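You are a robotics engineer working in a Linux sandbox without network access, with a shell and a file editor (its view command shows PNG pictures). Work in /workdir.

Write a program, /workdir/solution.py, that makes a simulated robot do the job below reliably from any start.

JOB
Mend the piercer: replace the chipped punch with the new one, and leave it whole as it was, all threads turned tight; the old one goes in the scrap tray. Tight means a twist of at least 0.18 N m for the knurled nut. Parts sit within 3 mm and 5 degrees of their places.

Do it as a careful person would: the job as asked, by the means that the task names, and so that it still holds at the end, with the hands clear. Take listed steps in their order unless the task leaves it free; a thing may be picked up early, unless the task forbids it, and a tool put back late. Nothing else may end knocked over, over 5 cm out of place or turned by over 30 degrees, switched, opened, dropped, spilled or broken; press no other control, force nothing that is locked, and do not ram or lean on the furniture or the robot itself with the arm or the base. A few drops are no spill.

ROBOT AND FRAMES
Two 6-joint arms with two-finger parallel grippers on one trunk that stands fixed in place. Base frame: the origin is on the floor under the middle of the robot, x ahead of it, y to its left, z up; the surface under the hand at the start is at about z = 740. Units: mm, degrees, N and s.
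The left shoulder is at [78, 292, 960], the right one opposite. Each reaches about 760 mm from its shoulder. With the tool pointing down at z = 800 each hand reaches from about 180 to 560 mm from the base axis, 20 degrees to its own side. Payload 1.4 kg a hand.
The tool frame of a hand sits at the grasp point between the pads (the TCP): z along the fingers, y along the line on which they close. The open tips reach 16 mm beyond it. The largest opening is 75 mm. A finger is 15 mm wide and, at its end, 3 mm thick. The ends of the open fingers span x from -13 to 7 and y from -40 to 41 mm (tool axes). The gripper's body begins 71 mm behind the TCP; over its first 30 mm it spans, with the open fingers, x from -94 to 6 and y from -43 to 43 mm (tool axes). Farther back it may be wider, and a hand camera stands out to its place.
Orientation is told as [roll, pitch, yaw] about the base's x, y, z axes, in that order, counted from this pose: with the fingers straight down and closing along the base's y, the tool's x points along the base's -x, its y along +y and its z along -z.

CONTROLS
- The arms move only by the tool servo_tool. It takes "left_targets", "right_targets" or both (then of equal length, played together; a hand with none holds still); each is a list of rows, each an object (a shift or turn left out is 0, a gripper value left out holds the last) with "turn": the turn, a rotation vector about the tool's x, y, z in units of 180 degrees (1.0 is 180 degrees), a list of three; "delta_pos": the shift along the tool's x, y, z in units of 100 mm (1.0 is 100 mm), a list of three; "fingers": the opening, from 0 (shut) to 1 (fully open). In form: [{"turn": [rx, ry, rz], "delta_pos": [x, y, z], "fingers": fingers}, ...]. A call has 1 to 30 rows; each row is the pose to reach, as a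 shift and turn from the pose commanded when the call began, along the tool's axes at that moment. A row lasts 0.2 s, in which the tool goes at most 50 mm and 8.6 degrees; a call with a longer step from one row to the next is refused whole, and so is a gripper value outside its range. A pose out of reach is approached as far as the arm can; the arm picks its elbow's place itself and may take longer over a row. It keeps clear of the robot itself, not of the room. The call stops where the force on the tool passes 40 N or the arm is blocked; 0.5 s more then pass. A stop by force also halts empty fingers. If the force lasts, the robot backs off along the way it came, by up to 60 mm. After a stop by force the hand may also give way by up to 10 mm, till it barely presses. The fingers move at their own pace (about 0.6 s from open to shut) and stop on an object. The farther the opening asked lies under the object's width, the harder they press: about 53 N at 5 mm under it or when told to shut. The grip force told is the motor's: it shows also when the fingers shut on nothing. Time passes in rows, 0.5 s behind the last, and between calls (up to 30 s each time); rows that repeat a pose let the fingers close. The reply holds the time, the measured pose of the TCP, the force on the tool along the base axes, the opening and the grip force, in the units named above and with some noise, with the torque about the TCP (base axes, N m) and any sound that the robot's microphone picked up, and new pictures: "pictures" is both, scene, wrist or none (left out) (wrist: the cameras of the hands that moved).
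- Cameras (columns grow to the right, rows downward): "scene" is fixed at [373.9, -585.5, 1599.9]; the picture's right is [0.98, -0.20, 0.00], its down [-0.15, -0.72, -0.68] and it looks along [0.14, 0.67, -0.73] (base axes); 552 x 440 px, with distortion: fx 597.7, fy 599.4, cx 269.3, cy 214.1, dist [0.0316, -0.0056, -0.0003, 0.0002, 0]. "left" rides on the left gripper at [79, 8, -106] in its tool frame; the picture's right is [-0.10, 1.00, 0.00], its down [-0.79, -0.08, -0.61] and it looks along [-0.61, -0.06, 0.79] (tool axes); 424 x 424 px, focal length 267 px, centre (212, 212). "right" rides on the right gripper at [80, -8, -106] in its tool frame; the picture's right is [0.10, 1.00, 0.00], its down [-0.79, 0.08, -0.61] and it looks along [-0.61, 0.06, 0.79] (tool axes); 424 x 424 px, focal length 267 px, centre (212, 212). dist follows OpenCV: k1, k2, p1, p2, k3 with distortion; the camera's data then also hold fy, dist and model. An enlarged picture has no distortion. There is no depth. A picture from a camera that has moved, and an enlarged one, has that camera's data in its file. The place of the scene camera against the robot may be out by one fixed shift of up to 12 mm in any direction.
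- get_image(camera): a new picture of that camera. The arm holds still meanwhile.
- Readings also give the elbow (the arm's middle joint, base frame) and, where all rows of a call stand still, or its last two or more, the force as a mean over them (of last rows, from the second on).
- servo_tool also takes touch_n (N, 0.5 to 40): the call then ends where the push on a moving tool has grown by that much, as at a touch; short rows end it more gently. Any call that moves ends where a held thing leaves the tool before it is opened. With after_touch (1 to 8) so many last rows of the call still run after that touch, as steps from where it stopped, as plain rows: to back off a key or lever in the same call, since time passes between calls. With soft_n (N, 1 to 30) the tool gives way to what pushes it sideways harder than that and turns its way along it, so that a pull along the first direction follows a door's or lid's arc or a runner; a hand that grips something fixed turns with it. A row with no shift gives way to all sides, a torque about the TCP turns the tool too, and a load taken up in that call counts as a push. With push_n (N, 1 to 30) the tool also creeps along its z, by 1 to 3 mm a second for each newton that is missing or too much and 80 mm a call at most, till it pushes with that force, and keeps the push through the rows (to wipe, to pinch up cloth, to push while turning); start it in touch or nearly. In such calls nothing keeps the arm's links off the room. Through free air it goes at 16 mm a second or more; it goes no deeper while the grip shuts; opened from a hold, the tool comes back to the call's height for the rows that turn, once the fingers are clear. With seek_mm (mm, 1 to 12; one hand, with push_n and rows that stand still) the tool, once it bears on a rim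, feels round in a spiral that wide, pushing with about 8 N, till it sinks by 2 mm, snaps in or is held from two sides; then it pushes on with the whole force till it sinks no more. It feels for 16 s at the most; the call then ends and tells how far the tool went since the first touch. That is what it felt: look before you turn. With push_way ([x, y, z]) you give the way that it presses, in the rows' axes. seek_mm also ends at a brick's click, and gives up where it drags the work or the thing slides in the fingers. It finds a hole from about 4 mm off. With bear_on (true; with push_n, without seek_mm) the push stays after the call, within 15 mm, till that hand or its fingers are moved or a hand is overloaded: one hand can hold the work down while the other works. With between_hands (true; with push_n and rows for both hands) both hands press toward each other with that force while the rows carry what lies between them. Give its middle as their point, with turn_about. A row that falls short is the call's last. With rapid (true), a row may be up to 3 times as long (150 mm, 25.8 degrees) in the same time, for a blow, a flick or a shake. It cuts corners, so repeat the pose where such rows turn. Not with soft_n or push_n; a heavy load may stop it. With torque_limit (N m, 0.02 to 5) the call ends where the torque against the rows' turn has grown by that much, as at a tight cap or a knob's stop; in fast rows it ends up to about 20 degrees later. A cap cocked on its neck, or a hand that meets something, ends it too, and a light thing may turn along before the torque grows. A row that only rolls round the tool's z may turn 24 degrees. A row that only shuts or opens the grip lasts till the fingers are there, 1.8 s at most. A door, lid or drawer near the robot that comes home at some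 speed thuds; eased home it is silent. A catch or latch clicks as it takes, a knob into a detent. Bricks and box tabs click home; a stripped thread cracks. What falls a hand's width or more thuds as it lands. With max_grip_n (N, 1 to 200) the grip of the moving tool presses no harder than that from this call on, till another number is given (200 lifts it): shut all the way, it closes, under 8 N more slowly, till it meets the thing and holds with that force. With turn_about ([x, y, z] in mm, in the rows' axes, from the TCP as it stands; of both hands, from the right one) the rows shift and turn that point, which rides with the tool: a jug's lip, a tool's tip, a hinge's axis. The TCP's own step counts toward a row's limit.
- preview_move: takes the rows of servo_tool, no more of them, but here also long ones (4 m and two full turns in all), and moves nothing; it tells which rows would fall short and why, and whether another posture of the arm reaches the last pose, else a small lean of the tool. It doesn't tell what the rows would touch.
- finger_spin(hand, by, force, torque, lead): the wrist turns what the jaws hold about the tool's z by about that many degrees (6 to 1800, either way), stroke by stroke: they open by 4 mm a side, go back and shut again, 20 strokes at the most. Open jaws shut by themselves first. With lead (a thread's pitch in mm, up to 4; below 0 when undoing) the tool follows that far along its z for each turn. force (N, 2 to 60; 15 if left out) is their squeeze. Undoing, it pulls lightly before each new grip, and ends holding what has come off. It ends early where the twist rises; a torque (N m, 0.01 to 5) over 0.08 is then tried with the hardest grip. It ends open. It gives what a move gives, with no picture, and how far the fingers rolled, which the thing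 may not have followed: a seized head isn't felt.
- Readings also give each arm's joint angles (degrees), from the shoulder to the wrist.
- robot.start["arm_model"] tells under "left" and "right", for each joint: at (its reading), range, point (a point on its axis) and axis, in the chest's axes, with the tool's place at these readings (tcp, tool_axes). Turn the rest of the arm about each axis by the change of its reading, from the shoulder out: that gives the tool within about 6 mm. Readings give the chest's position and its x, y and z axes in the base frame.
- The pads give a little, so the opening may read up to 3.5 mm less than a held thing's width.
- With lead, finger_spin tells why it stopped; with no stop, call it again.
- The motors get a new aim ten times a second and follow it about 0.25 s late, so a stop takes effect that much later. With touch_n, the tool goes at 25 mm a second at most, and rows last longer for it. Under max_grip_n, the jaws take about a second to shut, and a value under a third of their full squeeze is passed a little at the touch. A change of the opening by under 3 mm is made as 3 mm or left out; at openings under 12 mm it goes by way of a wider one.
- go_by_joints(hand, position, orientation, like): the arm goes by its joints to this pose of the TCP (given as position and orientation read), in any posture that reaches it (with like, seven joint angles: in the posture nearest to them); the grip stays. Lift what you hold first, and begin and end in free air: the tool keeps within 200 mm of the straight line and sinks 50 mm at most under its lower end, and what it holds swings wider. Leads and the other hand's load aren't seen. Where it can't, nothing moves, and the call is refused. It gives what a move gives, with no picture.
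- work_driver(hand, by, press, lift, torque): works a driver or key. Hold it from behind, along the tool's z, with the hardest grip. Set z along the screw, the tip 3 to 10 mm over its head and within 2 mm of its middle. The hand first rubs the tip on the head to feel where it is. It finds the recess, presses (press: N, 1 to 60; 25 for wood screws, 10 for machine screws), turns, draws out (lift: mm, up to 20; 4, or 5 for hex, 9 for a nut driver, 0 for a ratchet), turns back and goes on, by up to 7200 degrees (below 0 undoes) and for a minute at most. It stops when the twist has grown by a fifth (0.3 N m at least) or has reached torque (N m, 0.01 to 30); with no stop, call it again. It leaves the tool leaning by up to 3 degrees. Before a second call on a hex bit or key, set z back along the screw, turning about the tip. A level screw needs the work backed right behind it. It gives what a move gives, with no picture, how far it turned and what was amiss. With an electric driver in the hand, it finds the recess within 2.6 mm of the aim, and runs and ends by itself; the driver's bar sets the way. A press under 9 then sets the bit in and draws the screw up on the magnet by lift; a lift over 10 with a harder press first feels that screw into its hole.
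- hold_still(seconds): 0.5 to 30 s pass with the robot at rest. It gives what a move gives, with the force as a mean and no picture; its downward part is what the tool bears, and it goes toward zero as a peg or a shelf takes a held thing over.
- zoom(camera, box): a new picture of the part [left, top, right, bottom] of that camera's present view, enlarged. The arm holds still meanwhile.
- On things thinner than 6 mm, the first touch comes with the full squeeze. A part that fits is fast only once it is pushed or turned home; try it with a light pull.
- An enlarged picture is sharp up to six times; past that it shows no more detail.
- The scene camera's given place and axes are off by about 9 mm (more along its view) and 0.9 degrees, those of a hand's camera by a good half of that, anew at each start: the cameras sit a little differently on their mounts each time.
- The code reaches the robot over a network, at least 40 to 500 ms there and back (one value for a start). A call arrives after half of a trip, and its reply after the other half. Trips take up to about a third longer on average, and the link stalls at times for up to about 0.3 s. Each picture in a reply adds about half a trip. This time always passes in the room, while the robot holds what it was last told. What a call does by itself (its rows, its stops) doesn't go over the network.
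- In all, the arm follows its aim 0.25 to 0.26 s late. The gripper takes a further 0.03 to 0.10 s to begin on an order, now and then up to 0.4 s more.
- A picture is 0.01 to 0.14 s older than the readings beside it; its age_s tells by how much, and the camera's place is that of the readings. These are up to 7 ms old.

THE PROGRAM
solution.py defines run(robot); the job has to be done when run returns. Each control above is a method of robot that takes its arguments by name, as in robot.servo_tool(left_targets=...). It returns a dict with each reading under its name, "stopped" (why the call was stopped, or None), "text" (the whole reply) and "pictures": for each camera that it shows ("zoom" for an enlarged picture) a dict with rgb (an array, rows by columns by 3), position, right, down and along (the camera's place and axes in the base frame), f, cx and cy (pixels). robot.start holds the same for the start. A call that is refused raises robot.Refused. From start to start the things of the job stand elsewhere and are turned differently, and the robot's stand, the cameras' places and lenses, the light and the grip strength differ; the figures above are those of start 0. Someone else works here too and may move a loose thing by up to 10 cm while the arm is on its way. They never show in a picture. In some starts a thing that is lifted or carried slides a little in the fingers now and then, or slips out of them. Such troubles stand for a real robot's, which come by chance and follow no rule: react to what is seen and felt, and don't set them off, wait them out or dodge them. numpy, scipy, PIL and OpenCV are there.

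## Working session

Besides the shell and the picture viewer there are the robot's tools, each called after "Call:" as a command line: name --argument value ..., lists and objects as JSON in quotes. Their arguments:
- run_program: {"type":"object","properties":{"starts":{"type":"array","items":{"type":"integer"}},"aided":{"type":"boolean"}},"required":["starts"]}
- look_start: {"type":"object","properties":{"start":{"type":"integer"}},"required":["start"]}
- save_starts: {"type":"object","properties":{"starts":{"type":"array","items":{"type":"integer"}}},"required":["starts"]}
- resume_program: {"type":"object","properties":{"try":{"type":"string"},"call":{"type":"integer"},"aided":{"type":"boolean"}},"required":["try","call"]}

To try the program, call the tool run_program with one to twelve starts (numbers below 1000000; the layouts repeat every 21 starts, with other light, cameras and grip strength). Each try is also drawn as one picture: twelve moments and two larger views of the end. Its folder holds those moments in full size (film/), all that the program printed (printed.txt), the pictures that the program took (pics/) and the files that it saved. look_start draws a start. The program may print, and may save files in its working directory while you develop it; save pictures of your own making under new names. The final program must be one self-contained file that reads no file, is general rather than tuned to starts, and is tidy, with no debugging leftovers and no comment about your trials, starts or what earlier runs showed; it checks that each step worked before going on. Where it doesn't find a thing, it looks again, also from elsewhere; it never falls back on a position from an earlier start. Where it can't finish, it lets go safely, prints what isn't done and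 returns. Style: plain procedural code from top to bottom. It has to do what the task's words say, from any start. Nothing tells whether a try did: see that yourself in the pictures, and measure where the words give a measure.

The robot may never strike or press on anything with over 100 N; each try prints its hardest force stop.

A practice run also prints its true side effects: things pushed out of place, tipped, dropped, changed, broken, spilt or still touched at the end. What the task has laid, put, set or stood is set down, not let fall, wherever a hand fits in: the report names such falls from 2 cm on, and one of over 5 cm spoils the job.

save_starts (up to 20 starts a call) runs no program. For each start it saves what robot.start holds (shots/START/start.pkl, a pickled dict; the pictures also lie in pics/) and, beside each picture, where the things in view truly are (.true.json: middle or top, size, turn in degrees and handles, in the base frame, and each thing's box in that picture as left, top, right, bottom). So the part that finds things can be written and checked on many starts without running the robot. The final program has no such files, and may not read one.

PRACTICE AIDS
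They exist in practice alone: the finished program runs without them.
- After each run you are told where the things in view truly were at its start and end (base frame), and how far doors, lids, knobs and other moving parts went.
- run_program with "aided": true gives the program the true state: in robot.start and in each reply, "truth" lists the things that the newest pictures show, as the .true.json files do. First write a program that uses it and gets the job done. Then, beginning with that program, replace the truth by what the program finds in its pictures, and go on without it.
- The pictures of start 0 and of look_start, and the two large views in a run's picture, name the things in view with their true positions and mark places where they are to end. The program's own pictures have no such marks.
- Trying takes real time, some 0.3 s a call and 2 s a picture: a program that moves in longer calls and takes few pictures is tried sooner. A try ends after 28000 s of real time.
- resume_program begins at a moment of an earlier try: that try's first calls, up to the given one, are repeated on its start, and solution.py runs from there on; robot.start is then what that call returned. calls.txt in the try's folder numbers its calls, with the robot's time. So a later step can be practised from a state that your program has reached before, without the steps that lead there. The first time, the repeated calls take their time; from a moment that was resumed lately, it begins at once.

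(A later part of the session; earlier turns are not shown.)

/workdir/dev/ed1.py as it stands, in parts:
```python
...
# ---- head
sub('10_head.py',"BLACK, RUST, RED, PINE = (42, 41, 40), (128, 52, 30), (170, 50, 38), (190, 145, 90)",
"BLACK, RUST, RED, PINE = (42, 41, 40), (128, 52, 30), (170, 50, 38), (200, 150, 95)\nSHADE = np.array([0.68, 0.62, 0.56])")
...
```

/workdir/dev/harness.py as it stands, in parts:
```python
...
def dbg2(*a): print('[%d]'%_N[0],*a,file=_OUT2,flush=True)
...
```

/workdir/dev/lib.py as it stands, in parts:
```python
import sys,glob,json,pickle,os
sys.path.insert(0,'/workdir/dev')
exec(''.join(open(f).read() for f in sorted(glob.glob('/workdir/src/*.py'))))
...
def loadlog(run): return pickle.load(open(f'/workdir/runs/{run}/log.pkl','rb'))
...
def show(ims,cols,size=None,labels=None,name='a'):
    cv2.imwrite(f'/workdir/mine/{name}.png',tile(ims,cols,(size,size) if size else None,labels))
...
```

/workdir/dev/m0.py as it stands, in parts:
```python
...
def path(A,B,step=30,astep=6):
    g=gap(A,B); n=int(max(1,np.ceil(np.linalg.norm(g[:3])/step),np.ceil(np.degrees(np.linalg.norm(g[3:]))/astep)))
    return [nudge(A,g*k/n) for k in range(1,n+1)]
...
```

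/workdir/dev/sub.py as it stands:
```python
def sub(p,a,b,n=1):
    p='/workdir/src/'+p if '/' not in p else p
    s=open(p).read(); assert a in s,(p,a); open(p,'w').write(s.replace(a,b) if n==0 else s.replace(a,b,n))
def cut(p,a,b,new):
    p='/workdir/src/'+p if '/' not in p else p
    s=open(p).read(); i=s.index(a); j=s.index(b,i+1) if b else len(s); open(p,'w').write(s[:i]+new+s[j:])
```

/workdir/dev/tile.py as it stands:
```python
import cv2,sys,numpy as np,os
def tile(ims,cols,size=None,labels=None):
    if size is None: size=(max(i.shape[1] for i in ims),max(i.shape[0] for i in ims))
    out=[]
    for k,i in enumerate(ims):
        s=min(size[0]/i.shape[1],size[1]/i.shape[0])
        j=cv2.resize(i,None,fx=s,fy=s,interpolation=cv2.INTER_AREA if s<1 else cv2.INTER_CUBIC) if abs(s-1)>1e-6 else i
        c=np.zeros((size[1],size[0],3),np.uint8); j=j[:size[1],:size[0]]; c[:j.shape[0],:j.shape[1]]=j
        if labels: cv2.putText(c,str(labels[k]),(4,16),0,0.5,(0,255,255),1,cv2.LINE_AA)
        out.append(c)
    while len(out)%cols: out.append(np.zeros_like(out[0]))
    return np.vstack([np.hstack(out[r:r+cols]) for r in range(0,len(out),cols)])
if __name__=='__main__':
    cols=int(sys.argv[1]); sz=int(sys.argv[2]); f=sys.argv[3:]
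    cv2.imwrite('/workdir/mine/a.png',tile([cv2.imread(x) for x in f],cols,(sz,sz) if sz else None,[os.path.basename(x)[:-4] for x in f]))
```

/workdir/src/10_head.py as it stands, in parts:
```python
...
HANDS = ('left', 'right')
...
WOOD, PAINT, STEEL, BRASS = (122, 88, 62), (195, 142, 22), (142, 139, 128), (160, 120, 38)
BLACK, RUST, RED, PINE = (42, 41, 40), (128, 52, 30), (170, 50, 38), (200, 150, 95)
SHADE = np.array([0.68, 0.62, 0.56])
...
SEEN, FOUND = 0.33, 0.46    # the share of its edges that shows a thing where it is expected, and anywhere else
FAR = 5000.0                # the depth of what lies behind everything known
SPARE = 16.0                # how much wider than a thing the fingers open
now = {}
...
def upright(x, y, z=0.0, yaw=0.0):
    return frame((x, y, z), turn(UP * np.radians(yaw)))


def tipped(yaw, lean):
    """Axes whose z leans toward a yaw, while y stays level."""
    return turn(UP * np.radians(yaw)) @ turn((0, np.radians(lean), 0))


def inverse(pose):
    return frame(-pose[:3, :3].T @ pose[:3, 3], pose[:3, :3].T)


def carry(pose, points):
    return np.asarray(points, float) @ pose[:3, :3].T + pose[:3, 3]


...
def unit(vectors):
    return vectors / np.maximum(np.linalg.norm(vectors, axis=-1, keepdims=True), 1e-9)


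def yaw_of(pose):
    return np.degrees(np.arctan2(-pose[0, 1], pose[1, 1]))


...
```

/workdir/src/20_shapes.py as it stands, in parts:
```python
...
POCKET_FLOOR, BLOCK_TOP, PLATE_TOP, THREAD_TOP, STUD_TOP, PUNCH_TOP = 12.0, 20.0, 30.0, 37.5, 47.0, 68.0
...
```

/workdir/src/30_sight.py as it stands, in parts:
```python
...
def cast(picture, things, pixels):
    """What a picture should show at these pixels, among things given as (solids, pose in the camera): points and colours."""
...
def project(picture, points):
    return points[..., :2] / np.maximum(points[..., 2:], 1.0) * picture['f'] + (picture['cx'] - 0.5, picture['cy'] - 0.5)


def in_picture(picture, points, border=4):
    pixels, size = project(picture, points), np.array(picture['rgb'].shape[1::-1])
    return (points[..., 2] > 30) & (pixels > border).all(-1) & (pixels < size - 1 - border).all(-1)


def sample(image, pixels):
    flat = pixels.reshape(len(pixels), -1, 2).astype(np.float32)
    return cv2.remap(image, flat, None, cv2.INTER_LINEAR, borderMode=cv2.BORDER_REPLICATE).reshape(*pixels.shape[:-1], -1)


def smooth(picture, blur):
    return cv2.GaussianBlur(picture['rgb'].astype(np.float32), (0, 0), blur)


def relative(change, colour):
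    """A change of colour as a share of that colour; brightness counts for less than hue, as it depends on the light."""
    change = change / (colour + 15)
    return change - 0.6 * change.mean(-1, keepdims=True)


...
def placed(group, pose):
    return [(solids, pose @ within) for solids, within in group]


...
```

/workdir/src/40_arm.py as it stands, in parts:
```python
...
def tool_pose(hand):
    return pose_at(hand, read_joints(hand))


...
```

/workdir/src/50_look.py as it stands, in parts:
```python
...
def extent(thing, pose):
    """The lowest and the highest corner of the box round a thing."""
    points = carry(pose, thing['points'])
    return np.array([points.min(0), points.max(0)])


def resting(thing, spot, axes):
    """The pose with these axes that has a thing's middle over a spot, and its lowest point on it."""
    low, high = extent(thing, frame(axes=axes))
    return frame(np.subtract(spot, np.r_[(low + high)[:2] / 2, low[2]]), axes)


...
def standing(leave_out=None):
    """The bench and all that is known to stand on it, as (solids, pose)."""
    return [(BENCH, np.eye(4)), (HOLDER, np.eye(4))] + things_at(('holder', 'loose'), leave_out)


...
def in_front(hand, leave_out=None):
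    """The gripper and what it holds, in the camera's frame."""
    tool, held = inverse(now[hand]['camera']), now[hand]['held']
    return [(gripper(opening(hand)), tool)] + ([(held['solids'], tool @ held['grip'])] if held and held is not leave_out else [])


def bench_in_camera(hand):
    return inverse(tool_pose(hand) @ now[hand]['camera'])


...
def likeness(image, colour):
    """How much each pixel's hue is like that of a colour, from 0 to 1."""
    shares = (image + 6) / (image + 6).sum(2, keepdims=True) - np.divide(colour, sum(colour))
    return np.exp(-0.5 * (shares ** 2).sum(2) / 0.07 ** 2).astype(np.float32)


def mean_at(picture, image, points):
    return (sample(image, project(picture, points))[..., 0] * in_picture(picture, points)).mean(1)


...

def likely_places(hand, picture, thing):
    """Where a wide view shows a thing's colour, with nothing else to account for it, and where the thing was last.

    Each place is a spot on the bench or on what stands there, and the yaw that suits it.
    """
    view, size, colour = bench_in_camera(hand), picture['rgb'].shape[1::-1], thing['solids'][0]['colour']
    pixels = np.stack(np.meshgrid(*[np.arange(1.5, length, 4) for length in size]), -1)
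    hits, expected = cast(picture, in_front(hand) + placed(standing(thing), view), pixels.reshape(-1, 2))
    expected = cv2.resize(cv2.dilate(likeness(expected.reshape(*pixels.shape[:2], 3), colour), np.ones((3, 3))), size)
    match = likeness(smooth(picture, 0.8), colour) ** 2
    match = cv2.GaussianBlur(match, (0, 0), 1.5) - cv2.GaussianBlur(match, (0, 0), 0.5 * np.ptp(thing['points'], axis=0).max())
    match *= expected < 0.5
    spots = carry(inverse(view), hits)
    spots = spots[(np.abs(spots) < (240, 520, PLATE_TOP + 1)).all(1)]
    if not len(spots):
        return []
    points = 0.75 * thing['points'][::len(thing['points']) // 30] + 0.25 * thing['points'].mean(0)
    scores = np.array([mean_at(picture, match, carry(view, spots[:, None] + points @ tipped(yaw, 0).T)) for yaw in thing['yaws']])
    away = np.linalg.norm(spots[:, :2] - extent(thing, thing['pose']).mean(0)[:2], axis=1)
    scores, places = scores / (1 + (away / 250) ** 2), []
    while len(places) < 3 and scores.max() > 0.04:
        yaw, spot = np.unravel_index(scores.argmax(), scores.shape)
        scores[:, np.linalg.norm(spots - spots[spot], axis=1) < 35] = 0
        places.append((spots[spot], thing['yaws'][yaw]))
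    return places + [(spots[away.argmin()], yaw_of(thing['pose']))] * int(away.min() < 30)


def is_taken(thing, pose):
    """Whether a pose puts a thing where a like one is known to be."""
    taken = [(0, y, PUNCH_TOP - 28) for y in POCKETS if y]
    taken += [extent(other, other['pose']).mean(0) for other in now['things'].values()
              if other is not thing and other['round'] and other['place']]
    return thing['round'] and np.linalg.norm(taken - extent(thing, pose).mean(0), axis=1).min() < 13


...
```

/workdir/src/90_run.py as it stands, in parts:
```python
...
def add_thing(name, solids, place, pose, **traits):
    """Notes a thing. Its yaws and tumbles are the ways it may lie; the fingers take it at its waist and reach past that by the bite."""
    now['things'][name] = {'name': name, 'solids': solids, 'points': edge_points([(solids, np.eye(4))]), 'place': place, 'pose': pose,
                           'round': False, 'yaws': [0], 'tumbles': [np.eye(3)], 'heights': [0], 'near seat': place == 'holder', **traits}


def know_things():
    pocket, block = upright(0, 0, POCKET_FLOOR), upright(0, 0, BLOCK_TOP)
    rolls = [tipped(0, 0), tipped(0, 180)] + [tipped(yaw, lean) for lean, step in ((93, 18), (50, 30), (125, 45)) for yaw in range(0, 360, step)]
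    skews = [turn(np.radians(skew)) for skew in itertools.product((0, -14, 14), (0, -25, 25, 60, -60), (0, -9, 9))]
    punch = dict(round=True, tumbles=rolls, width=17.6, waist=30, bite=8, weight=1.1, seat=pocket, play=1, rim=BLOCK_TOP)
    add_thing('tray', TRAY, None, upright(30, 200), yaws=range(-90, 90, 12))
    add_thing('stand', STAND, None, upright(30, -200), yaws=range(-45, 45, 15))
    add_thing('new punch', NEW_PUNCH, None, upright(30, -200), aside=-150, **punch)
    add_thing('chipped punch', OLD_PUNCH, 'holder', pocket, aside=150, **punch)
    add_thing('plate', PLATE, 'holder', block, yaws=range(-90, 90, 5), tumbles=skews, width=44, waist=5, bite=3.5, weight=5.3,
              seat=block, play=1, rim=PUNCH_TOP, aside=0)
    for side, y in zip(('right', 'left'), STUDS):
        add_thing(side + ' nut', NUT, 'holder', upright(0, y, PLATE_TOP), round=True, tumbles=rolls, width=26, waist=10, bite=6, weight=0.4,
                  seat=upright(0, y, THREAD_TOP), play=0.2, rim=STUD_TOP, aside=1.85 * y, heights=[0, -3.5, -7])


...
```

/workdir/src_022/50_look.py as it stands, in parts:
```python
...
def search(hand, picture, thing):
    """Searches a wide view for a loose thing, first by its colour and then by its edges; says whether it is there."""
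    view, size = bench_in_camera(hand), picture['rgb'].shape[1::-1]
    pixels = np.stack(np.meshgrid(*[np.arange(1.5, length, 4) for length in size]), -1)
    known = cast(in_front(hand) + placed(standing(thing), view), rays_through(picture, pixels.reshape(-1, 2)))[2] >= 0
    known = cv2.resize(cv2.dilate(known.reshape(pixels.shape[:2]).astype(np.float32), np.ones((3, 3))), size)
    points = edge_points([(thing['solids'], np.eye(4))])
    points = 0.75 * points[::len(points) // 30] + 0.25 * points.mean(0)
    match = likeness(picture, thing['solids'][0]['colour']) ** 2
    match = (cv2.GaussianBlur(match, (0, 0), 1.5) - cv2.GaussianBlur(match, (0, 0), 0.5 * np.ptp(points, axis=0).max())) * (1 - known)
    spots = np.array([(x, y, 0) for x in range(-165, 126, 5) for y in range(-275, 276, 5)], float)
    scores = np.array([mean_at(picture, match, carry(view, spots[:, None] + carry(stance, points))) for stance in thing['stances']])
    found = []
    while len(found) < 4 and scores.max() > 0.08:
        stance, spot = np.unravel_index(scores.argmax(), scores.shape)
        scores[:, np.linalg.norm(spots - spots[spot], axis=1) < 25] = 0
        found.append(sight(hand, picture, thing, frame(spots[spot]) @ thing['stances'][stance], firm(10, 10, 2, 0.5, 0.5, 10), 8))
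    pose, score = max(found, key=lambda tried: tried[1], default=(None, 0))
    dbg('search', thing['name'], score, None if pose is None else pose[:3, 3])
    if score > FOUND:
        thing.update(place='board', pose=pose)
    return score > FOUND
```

View /workdir/mine/a.png

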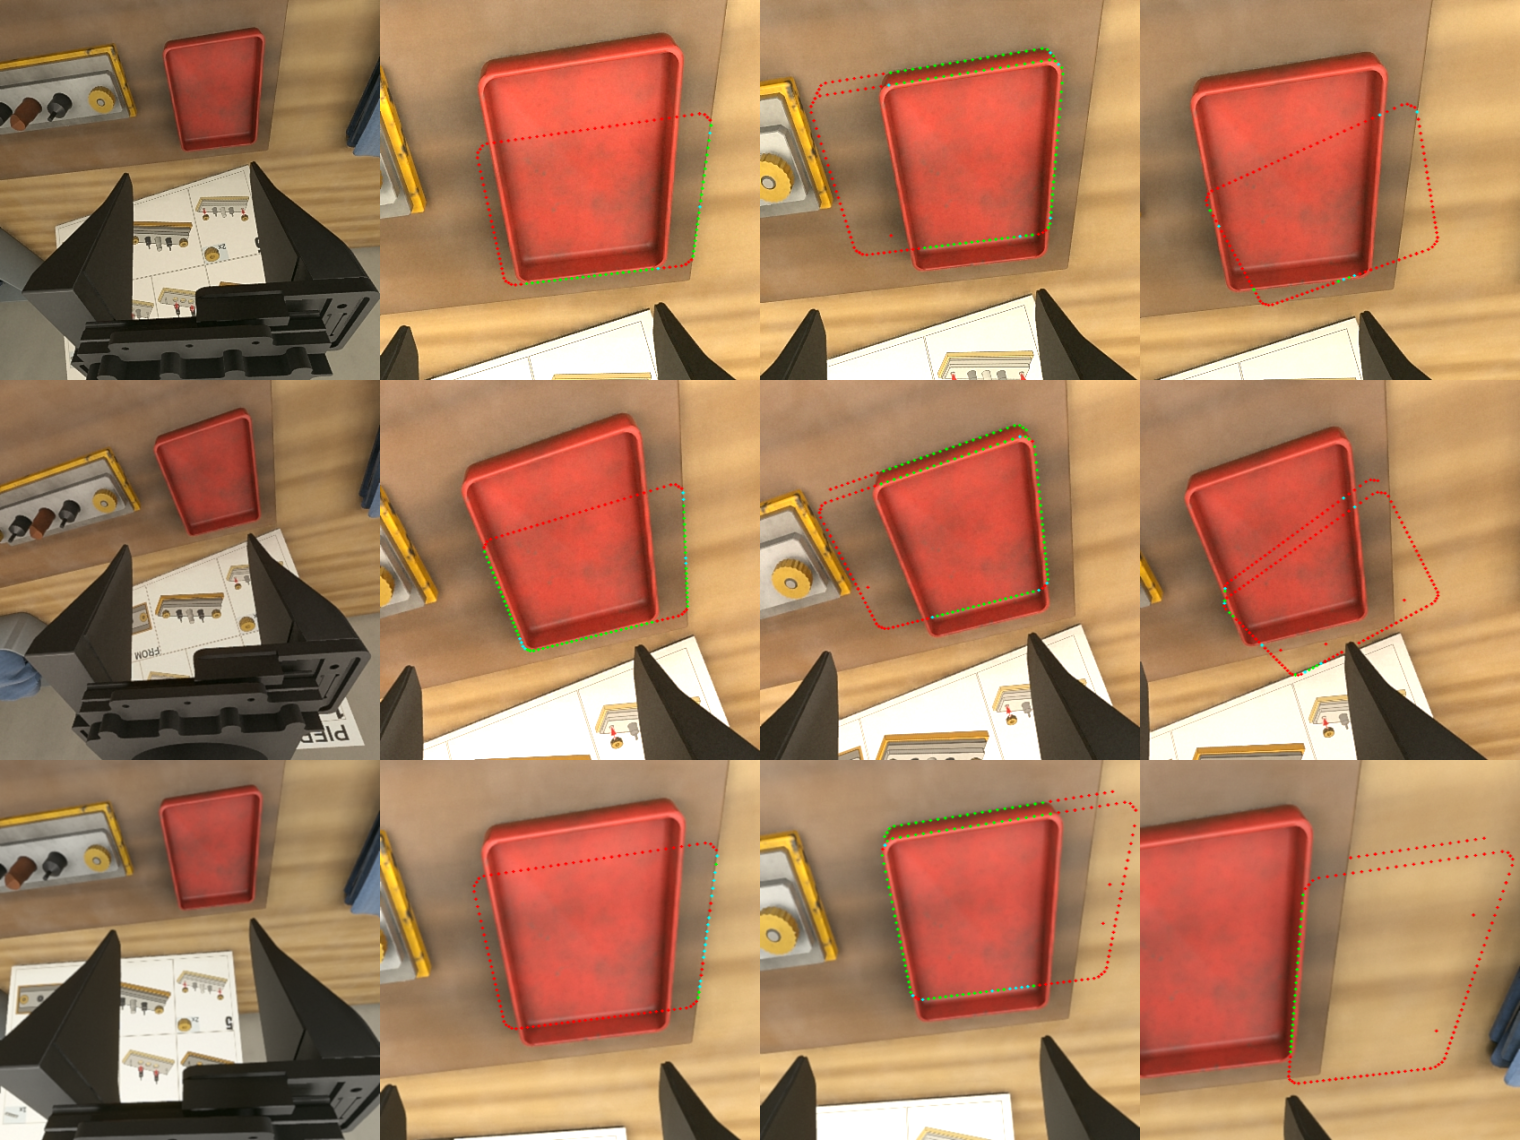

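```bash
cd /workdir && cat > dev/snaps.py <<'E'
exec(open('/workdir/dev/lib.py').read())
NAMES={'tray':'scrap tray','stand':'punch stand','plate':'retainer plate','left nut':'knurled nut','right nut':'knurled nut','new punch':'new punch','chipped punch':'chipped punch'}
def restore(s,origin):
    now.clear(); now['things']={}; know_things(); fresh=now['things']
    now.update({k:v for k,v in s['now'].items() if k!='things'}); now['reading']=s['reading']
    for n,t in s['now']['things'].items():
        for k in ('place','pose','grip','near seat'):
            if k in t: fresh[n][k]=t[k]
    for h in HANDS:
        if now[h]['held']: now[h]=dict(now[h],held=fresh[now[h]['held']['name']])
    T={}
    for t in s['truth'] or []:
        if 'centre' in t: T.setdefault(t['name'],[]).append((np.array(t['centre'])-origin,t['yaw'],t['tilt']))
    if 'scrap tray' in T and fresh['tray']['place']:
        c,y,_=T['scrap tray'][0]; fresh['tray']['pose']=upright(c[0],c[1],0,y)
    return T
def all_snaps(run,starts):
    for st in starts:
        L=loadlog(f'{run}_start{st}'); origin=None
        for (call,name),s in L['snap'].items():
            for t in s['truth'] or []:
                if t['name']=='punch holder': origin=np.r_[t['centre'][:2],752]
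            if origin is None: continue
            T=restore(s,origin); yield st,call,name,s,T,L
def true_of(name,T):
    c=T.get(NAMES[name],[])
    if 'nut' in name:
        o=now['things']['left nut' if name=='right nut' else 'right nut']
        c=[x for x in c if np.linalg.norm(x[0][:2]-o['pose'][:2,3])>15]
    return c[0] if c else None
E
cat > dev/a27.py <<'E'
exec(open('/workdir/dev/snaps.py').read())
import collections
stat=collections.Counter(); ims=[]; labs=[]; seen=set()
for st,call,name,s,T,L in all_snaps('024',(0,3,5,7,11,13,19,10)):
    hand,pic,thing=s['hand'],s['picture'],now['things'][name]; t=true_of(name,T)
    if t is None: continue
    p=carry(bench_in_camera(hand),t[0][None])
    if not in_picture(pic,p,12)[0] or cast(pic,in_front(hand),project(pic,p))[0][0,2]<FAR or abs(t[0][0])>240: continue
    key=(st,name,tuple(np.round(t[0]/10)),tuple(np.round(tool_pose(hand)[:3,3]/40)))
    if key in seen: continue
    seen.add(key)
    P=likely_places(hand,pic,thing)
    d=[np.linalg.norm(sp[:2]-t[0][:2]) for sp,_ in P]
    rank=next((k for k,x in enumerate(d) if x<25),-1)
    if name in('tray','plate') and rank>=0:
        e=(P[rank][1]-t[1]-(90 if name=='plate' else 0)+90)%180-90
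        if abs(e)>12: print('yaw',st,call,name,e)
    stat[name,'lying' if 20<t[2]<160 else 'up',rank]+=1
    if rank<0:
        im=cv2.resize(pic['rgb'][:,:,::-1],None,fx=1,fy=1).copy(); q=project(pic,p)[0]; cv2.circle(im,tuple(int(x) for x in q),25,(0,255,0),1)
        for sp,_ in P: cv2.circle(im,tuple(int(x) for x in project(pic,carry(bench_in_camera(hand),sp[None]))[0]),6,(255,0,0),2)
        ims.append(im); labs.append(f'{st}:{call} {name}')
for k in sorted(stat): print(k,stat[k])
if ims: show(ims[:12],4,400,labs[:12])
E
python3 - <<'E'
import sys; sys.path.insert(0,'/workdir/dev')
from sub import *
sub('50_look.py',"points = 0.75 * thing['points'][::len(thing['points']) // 30] + 0.25 * thing['points'].mean(0)",
"points = thing['points'][::len(thing['points']) // 30]\n    points = points - 4 * unit(points - points.mean(0))")
E
time python3 dev/a27.py
```

```text
Traceback (most recent call last):
  File "/workdir/dev/a27.py", line 4, in <module>
    for st,call,name,s,T,L in all_snaps('024',(0,3,5,7,11,13,19,10)):
                              ~~~~~~~~~^^^^^^^^^^^^^^^^^^^^^^^^^^^^^
  File "<string>", line 24, in all_snaps
  File "<string>", line 13, in restore
KeyError: 'yaw'

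real	0m1.588s
user	0m1.452s
sys	0m0.243s
```

View /workdir/mine/a.png

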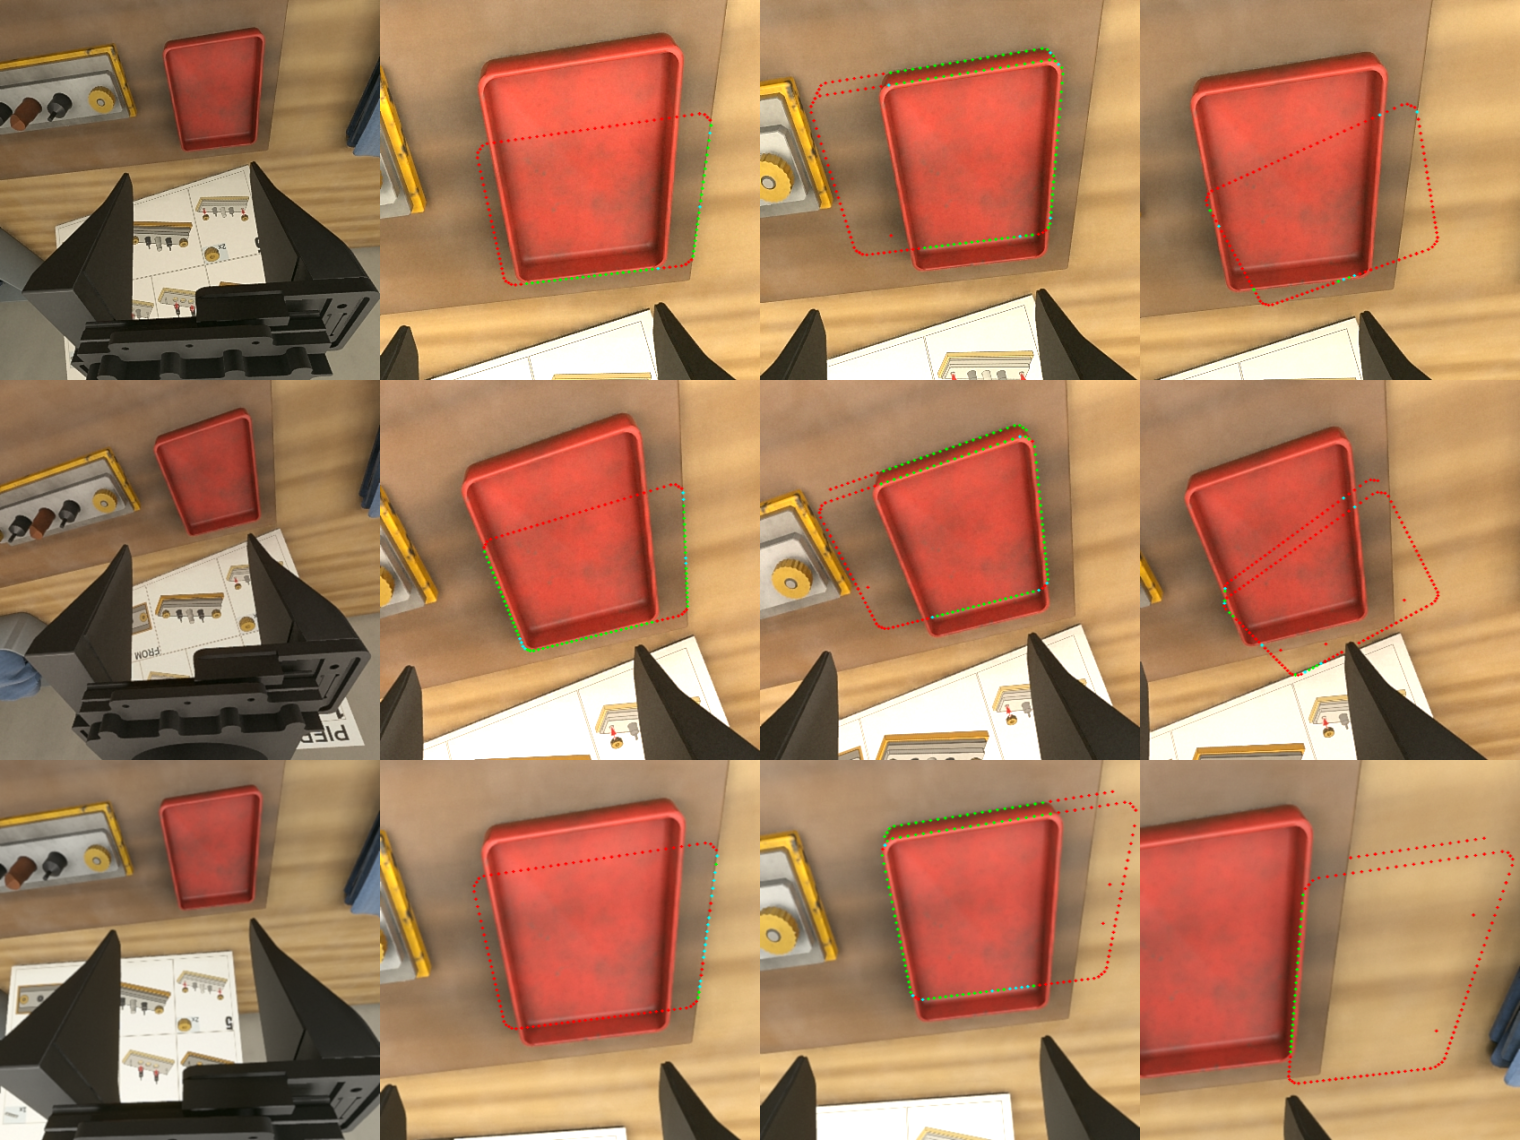

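```bash
cd /workdir && sed -i "s/if 'centre' in t: T.set/if 'centre' in t and 'tilt' in t and 'yaw' in t: T.set/" dev/snaps.py && time python3 dev/a27.py
```

```text
('chipped punch', 'lying', -1) 17
('chipped punch', 'up', -1) 7
('chipped punch', 'up', 0) 2
('left nut', 'lying', 0) 1
('left nut', 'up', 0) 8
('new punch', 'lying', -1) 2
('new punch', 'lying', 1) 4
('new punch', 'up', 0) 7
('new punch', 'up', 1) 1
('plate', 'up', 0) 9
('right nut', 'up', 0) 5
('stand', 'up', 3) 8
('tray', 'up', 0) 8
real	0m20.343s
user	0m19.512s
sys	0m1.223s
```

View /workdir/mine/a.png

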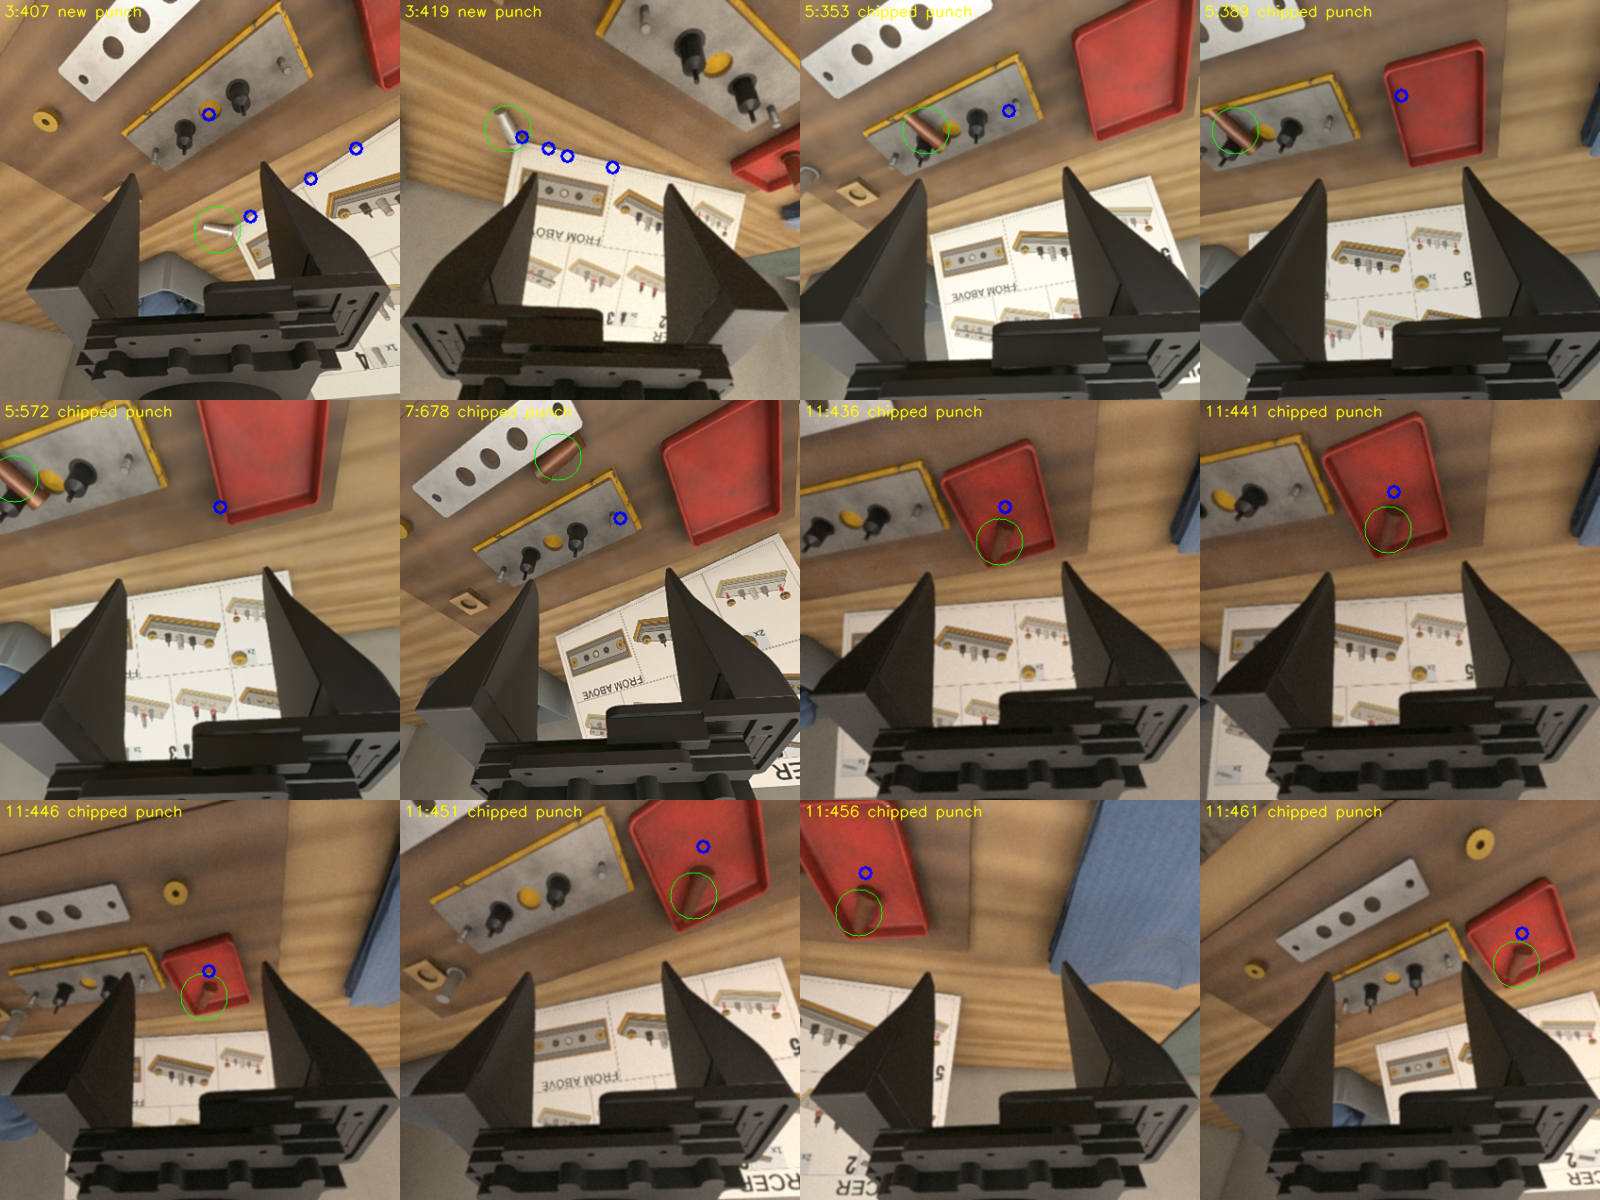

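```bash
cd /workdir && cat > dev/a28.py <<'E'
exec(open('/workdir/dev/snaps.py').read())
def odd_map(hand,picture,thing):
    view, size = bench_in_camera(hand), picture['rgb'].shape[1::-1]
    pixels = np.stack(np.meshgrid(*[np.arange(0.5, length, 2) for length in size]), -1)
    hits, expected = cast(picture, in_front(hand) + placed(standing(thing), view), pixels.reshape(-1, 2))
    image=sample(smooth(picture,1.0),pixels)
    kinds=np.unique(np.round(unit(expected)*12),axis=0,return_inverse=True)[1].reshape(pixels.shape[:2])
    odd=np.ones(kinds.shape)
    for kind in np.unique(kinds):
        usual=np.median(image[kinds==kind],axis=0)
        near=cv2.dilate(np.uint8(kinds==kind),np.ones((7,7)))>0
        odd[near]=np.minimum(odd[near],np.linalg.norm(relative(image[near]-usual,(image[near]+usual)/2),axis=1))
    odd[hits[:,2].reshape(odd.shape)<170]=0
    return odd,expected.reshape(*odd.shape,3)
want={(3,407),(5,353),(7,678),(11,436),(11,456),(19,None)}
ims=[];done=set()
for st,call,name,s,T,L in all_snaps('024',(3,5,7,11,19)):
    if (st,call) in want or (st==19 and name=='chipped punch' and st not in done):
        if (st,call) in done: continue
        done.add(st); done.add((st,call))
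        o,e=odd_map(s['hand'],s['picture'],now['things'][name])
        ims+=[s['picture']['rgb'][:,:,::-1],cv2.cvtColor(np.uint8(np.clip(o*700,0,255)),cv2.COLOR_GRAY2BGR)]
show(ims,4,380)
E
python3 dev/a28.py
```

```text
(no output)
```

View /workdir/mine/a.png

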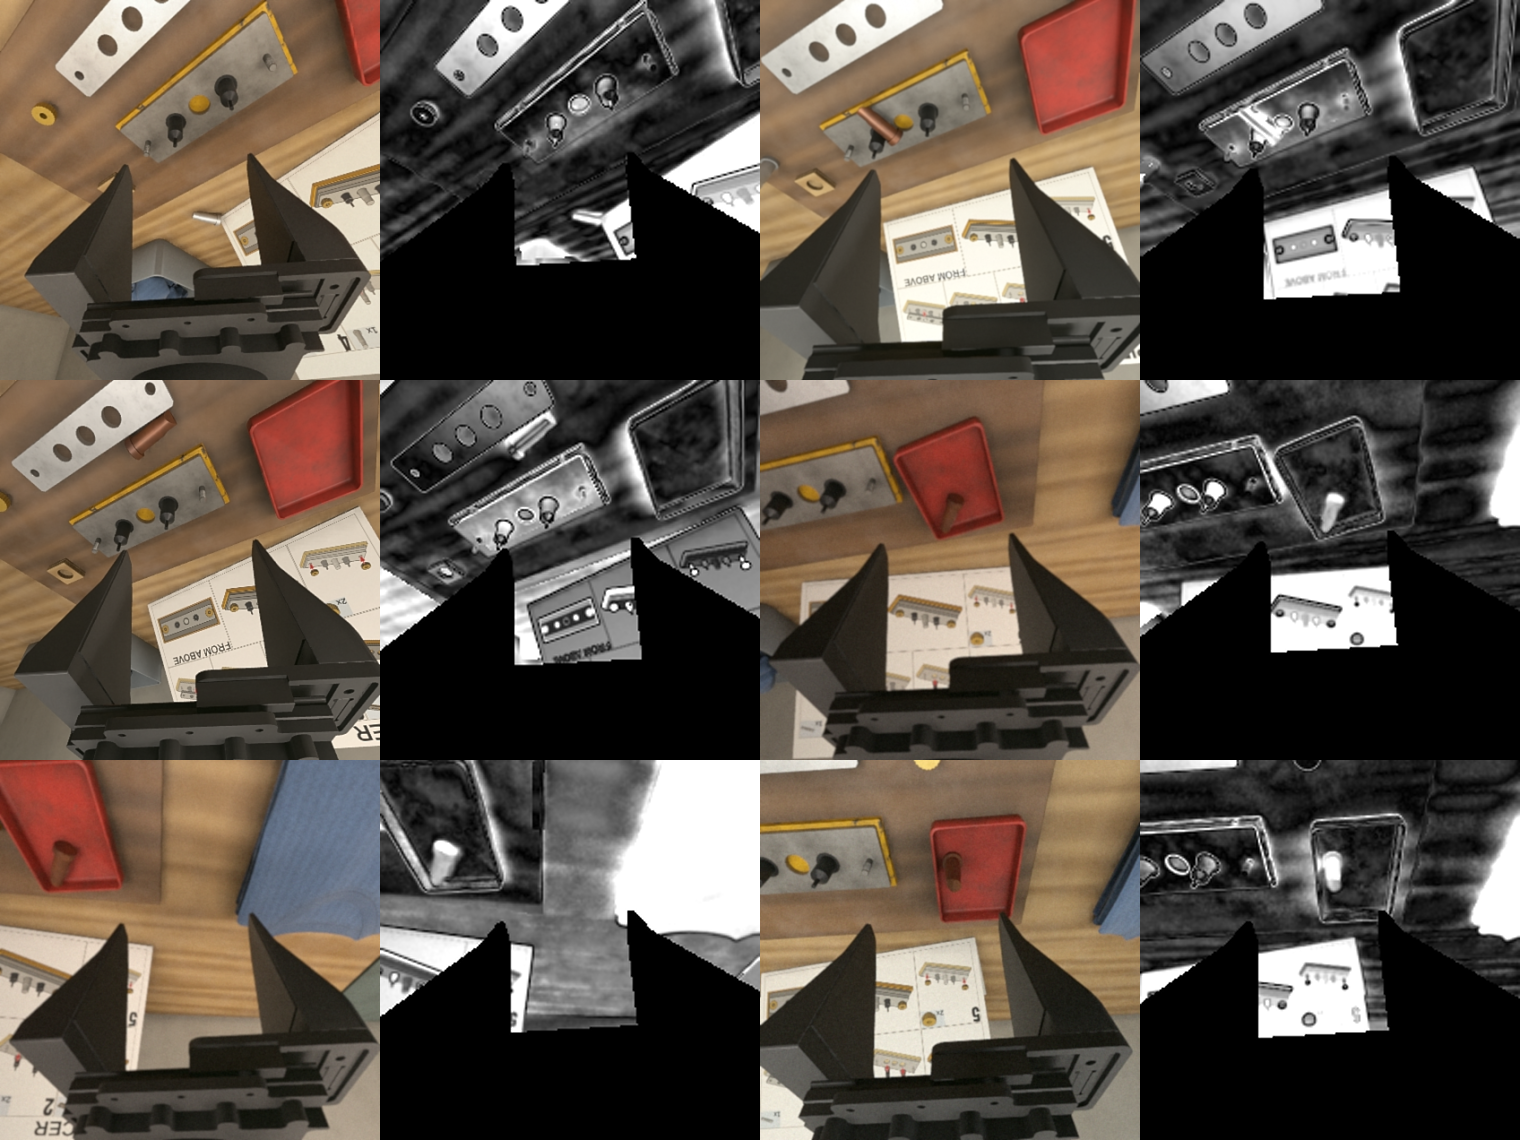

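```bash
cd /workdir && python3 - <<'E'
import sys; sys.path.insert(0,'/workdir/dev')
from sub import *
cut('50_look.py','def likely_places','def is_taken','''def oddness(image, expected):
    """How much each pixel differs from the usual colour of all the surfaces that are expected near it, from 0 to 1."""
    kinds = np.unique(np.round(12 * unit(expected)), axis=0, return_inverse=True)[1].reshape(image.shape[:2])
    odd = np.ones(kinds.shape, np.float32)
    for kind in np.unique(kinds):
        usual, near = np.median(image[kinds == kind], axis=0), cv2.dilate(np.uint8(kinds == kind), np.ones((5, 5))) > 0
        odd[near] = np.minimum(odd[near], np.linalg.norm(relative(image[near] - usual, (image[near] + usual) / 2), axis=1))
    return odd ** 2 / (odd ** 2 + ODD ** 2)


def likely_places(hand, picture, thing):
    """Where a wide view shows a thing's colour, with nothing else to account for it, and where the thing was last.

    Each place is a spot on the bench or on what stands there, and the yaw that suits it.
    """
    view, size, image = bench_in_camera(hand), picture['rgb'].shape[1::-1], smooth(picture, 1.0)
    pixels = np.stack(np.meshgrid(*[np.arange(1.5, length, 4) for length in size]), -1)
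    hits, expected = cast(picture, in_front(hand) + placed(standing(thing), view), pixels.reshape(-1, 2))
    match = cv2.resize(oddness(sample(image, pixels), expected), size) * likeness(image, thing['solids'][0]['colour'])
    match = cv2.GaussianBlur(match, (0, 0), 1.5) - cv2.GaussianBlur(match, (0, 0), 0.5 * np.ptp(thing['points'], axis=0).max())
    spots = carry(inverse(view), hits)
    spots = spots[(np.abs(spots) < (240, 520, PLATE_TOP + 1)).all(1)]
    if not len(spots):
        return []
    points = thing['points'][::len(thing['points']) // 30]
    points = points - 4 * unit(points - points.mean(0))
    scores = np.array([mean_at(picture, match, carry(view, spots[:, None] + points @ tipped(yaw, 0).T)) for yaw in thing['yaws']])
    away = np.linalg.norm(spots[:, :2] - extent(thing, thing['pose']).mean(0)[:2], axis=1)
    scores, places = scores / (1 + (away / 250) ** 2), []
    while len(places) < 3 and scores.max() > 0.02:
        yaw, spot = np.unravel_index(scores.argmax(), scores.shape)
        dbg2('place', spots[spot], scores.max())
        scores[:, np.linalg.norm(spots - spots[spot], axis=1) < 35] = 0
        places.append((spots[spot], thing['yaws'][yaw]))
    return places + [(spots[away.argmin()], yaw_of(thing['pose']))] * int(away.min() < 30)


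''')
sub('10_head.py',"FAR = 5000.0 ","ODD = 0.15\nFAR = 5000.0 ")
sub('10_head.py',"(128, 52, 30)","(135, 66, 40)")
E
cat >> dev/a27.py <<'E'
E
sed -i 's/^    P=likely_places(hand,pic,thing)/    SC=[]; dbg2=lambda *a:SC.append(a[2]); P=likely_places(hand,pic,thing)/; s/^    stat\[name,.*/    stat.setdefault((name,"lying" if 20<t[2]<160 else "up"),[]).append("%d:%.2f(%.0f)"%(rank,SC[rank] if 0<=rank<len(SC) else 0,d[rank] if rank>=0 else 0))/; s/stat=collections.Counter()/stat={}/; s/print(k,stat\[k\])/print(k,*stat[k])/' dev/a27.py; time python3 dev/a27.py
```

```text
('chipped punch', 'lying') 0:0.12(21) 2:0.11(20) -1:0.00(0) 1:0.10(21) 0:0.36(22) 0:0.34(20) 0:0.35(23) 0:0.30(20) 1:0.17(19) 0:0.34(20) 0:0.40(25) 0:0.29(16) 0:0.22(12) 0:0.17(9) 0:0.19(21) 0:0.19(19) 0:0.19(19)
('chipped punch', 'up') 0:0.46(4) 0:0.44(4) 0:0.30(3) 0:0.38(3) 0:0.37(5) 0:0.36(7) 0:0.25(0) 0:0.28(2) 0:0.37(3)
('left nut', 'lying') 0:0.33(8)
('left nut', 'up') 0:0.40(2) 0:0.28(5) 0:0.37(1) 0:0.31(1) 0:0.32(3) 0:0.34(5) 0:0.30(1) 0:0.29(5)
('new punch', 'lying') -1:0.00(0) -1:0.00(0) 3:0.00(21) 3:0.00(18) 3:0.00(14) 3:0.00(23)
('new punch', 'up') 1:0.27(1) 0:0.26(2) 0:0.35(4) 0:0.20(2) 0:0.27(3) 0:0.27(2) 0:0.30(1) 0:0.22(6)
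('plate', 'up') 0:0.41(16) 0:0.47(1) 0:0.47(3) 0:0.50(3) 0:0.50(3) 0:0.50(3) 0:0.50(2) 0:0.50(1) 0:0.49(2)
('right nut', 'up') 0:0.40(3) 0:0.36(4) 0:0.35(1) 0:0.31(1) -1:0.00(0)
('stand', 'up') 0:0.21(9) 0:0.17(11) 0:0.18(11) 0:0.21(9) 0:0.20(8) 0:0.18(8) 0:0.20(7) 0:0.17(12)
('tray', 'up') 0:0.27(4) 0:0.31(4) 0:0.21(2) 0:0.28(2) 0:0.29(4) 0:0.18(5) 0:0.22(8) 0:0.15(10)
real	0m22.703s
user	0m21.522s
sys	0m1.225s
```

```bash
cd /workdir && python3 - <<'E'
import sys; sys.path.insert(0,'/workdir/dev')
from sub import *
sub('50_look.py',"""    points = thing['points'][::len(thing['points']) // 30]
    points = points - 4 * unit(points - points.mean(0))
    scores = np.array([mean_at(picture, match, carry(view, spots[:, None] + points @ tipped(yaw, 0).T)) for yaw in thing['yaws']])
""","""    points = thing['points'][::len(thing['points']) // 30]
    points = points - 4 * unit(points - points.mean(0))
    scores = np.array([mean_at(picture, match, carry(view, spots[:, None] + carry(resting(thing, (0, 0, 0), tipped(*stance)), points)))
                       for stance in thing['stances']])
""")
sub('50_look.py',"yaw, spot = np.unravel_index","stance, spot = np.unravel_index")
sub('50_look.py',"thing['yaws'][yaw]))","thing['stances'][stance][0]))")
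sub('90_run.py',"""Its yaws and tumbles are the ways it may lie; the fingers take it at its waist and reach past that by the bite.\"\"\"""",
"""Its stances (yaw, lean) are the chief ways that it may lie, and its tumbles the ways that it may differ from them.

    The fingers take it at its waist and reach past that by the bite.
    \"\"\"""")
sub('90_run.py',"'round': False, 'yaws': [0],","'round': False, 'stances': [(0, 0)] + [(yaw, 90) for yaw in range(0, 180, 30)],\n                          ")
sub('90_run.py',"yaws=range(-90, 90, 12)","stances=[(yaw, 0) for yaw in range(-90, 90, 10)]")
sub('90_run.py',"yaws=range(-45, 45, 15)","stances=[(yaw, 0) for yaw in range(-45, 45, 15)]")
sub('90_run.py',"yaws=range(-90, 90, 5), tumbles","stances=[(yaw, 0) for yaw in range(-90, 90, 5)], tumbles")
E
time python3 dev/a27.py
```

```text
('chipped punch', 'lying') 0:0.12(21) -1:0.00(0) -1:0.00(0) 0:0.13(1) 0:0.36(22) 0:0.34(20) 0:0.35(23) 0:0.30(23) 1:0.19(8) 0:0.34(8) 0:0.40(25) 0:0.29(16) 0:0.23(12) 0:0.19(22) 0:0.20(7) 0:0.20(9) 0:0.20(22)
('chipped punch', 'up') 0:0.46(4) 0:0.44(4) 0:0.30(3) 0:0.38(3) 0:0.37(5) 0:0.36(7) 0:0.25(0) 0:0.28(16) 0:0.37(3)
('left nut', 'lying') 0:0.36(3)
('left nut', 'up') 0:0.42(2) 0:0.30(4) 0:0.39(6) 0:0.32(5) 0:0.34(5) 0:0.37(5) 0:0.32(4) 0:0.32(5)
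('new punch', 'lying') -1:0.00(0) -1:0.00(0) 2:0.34(6) 2:0.33(5) 2:0.34(5) 2:0.33(5)
('new punch', 'up') 1:0.27(1) 0:0.28(18) 0:0.35(4) 0:0.20(2) 1:0.27(9) 0:0.27(2) 0:0.32(14) -1:0.00(0)
('plate', 'up') 0:0.41(16) 0:0.47(1) 0:0.47(3) 0:0.50(3) 0:0.50(3) 0:0.50(3) 0:0.50(2) 0:0.50(1) 0:0.49(2)
('right nut', 'up') 0:0.40(3) 0:0.40(5) 0:0.37(5) 0:0.34(5) -1:0.00(0)
('stand', 'up') 0:0.21(9) 0:0.17(11) 0:0.18(11) 0:0.21(9) 0:0.20(8) 0:0.18(8) 0:0.20(7) 0:0.17(12)
('tray', 'up') 0:0.27(4) 0:0.31(4) 0:0.21(2) 0:0.28(2) 0:0.29(4) 0:0.18(5) 0:0.22(8) 0:0.15(10)
real	0m28.942s
user	0m27.718s
sys	0m1.509s
```

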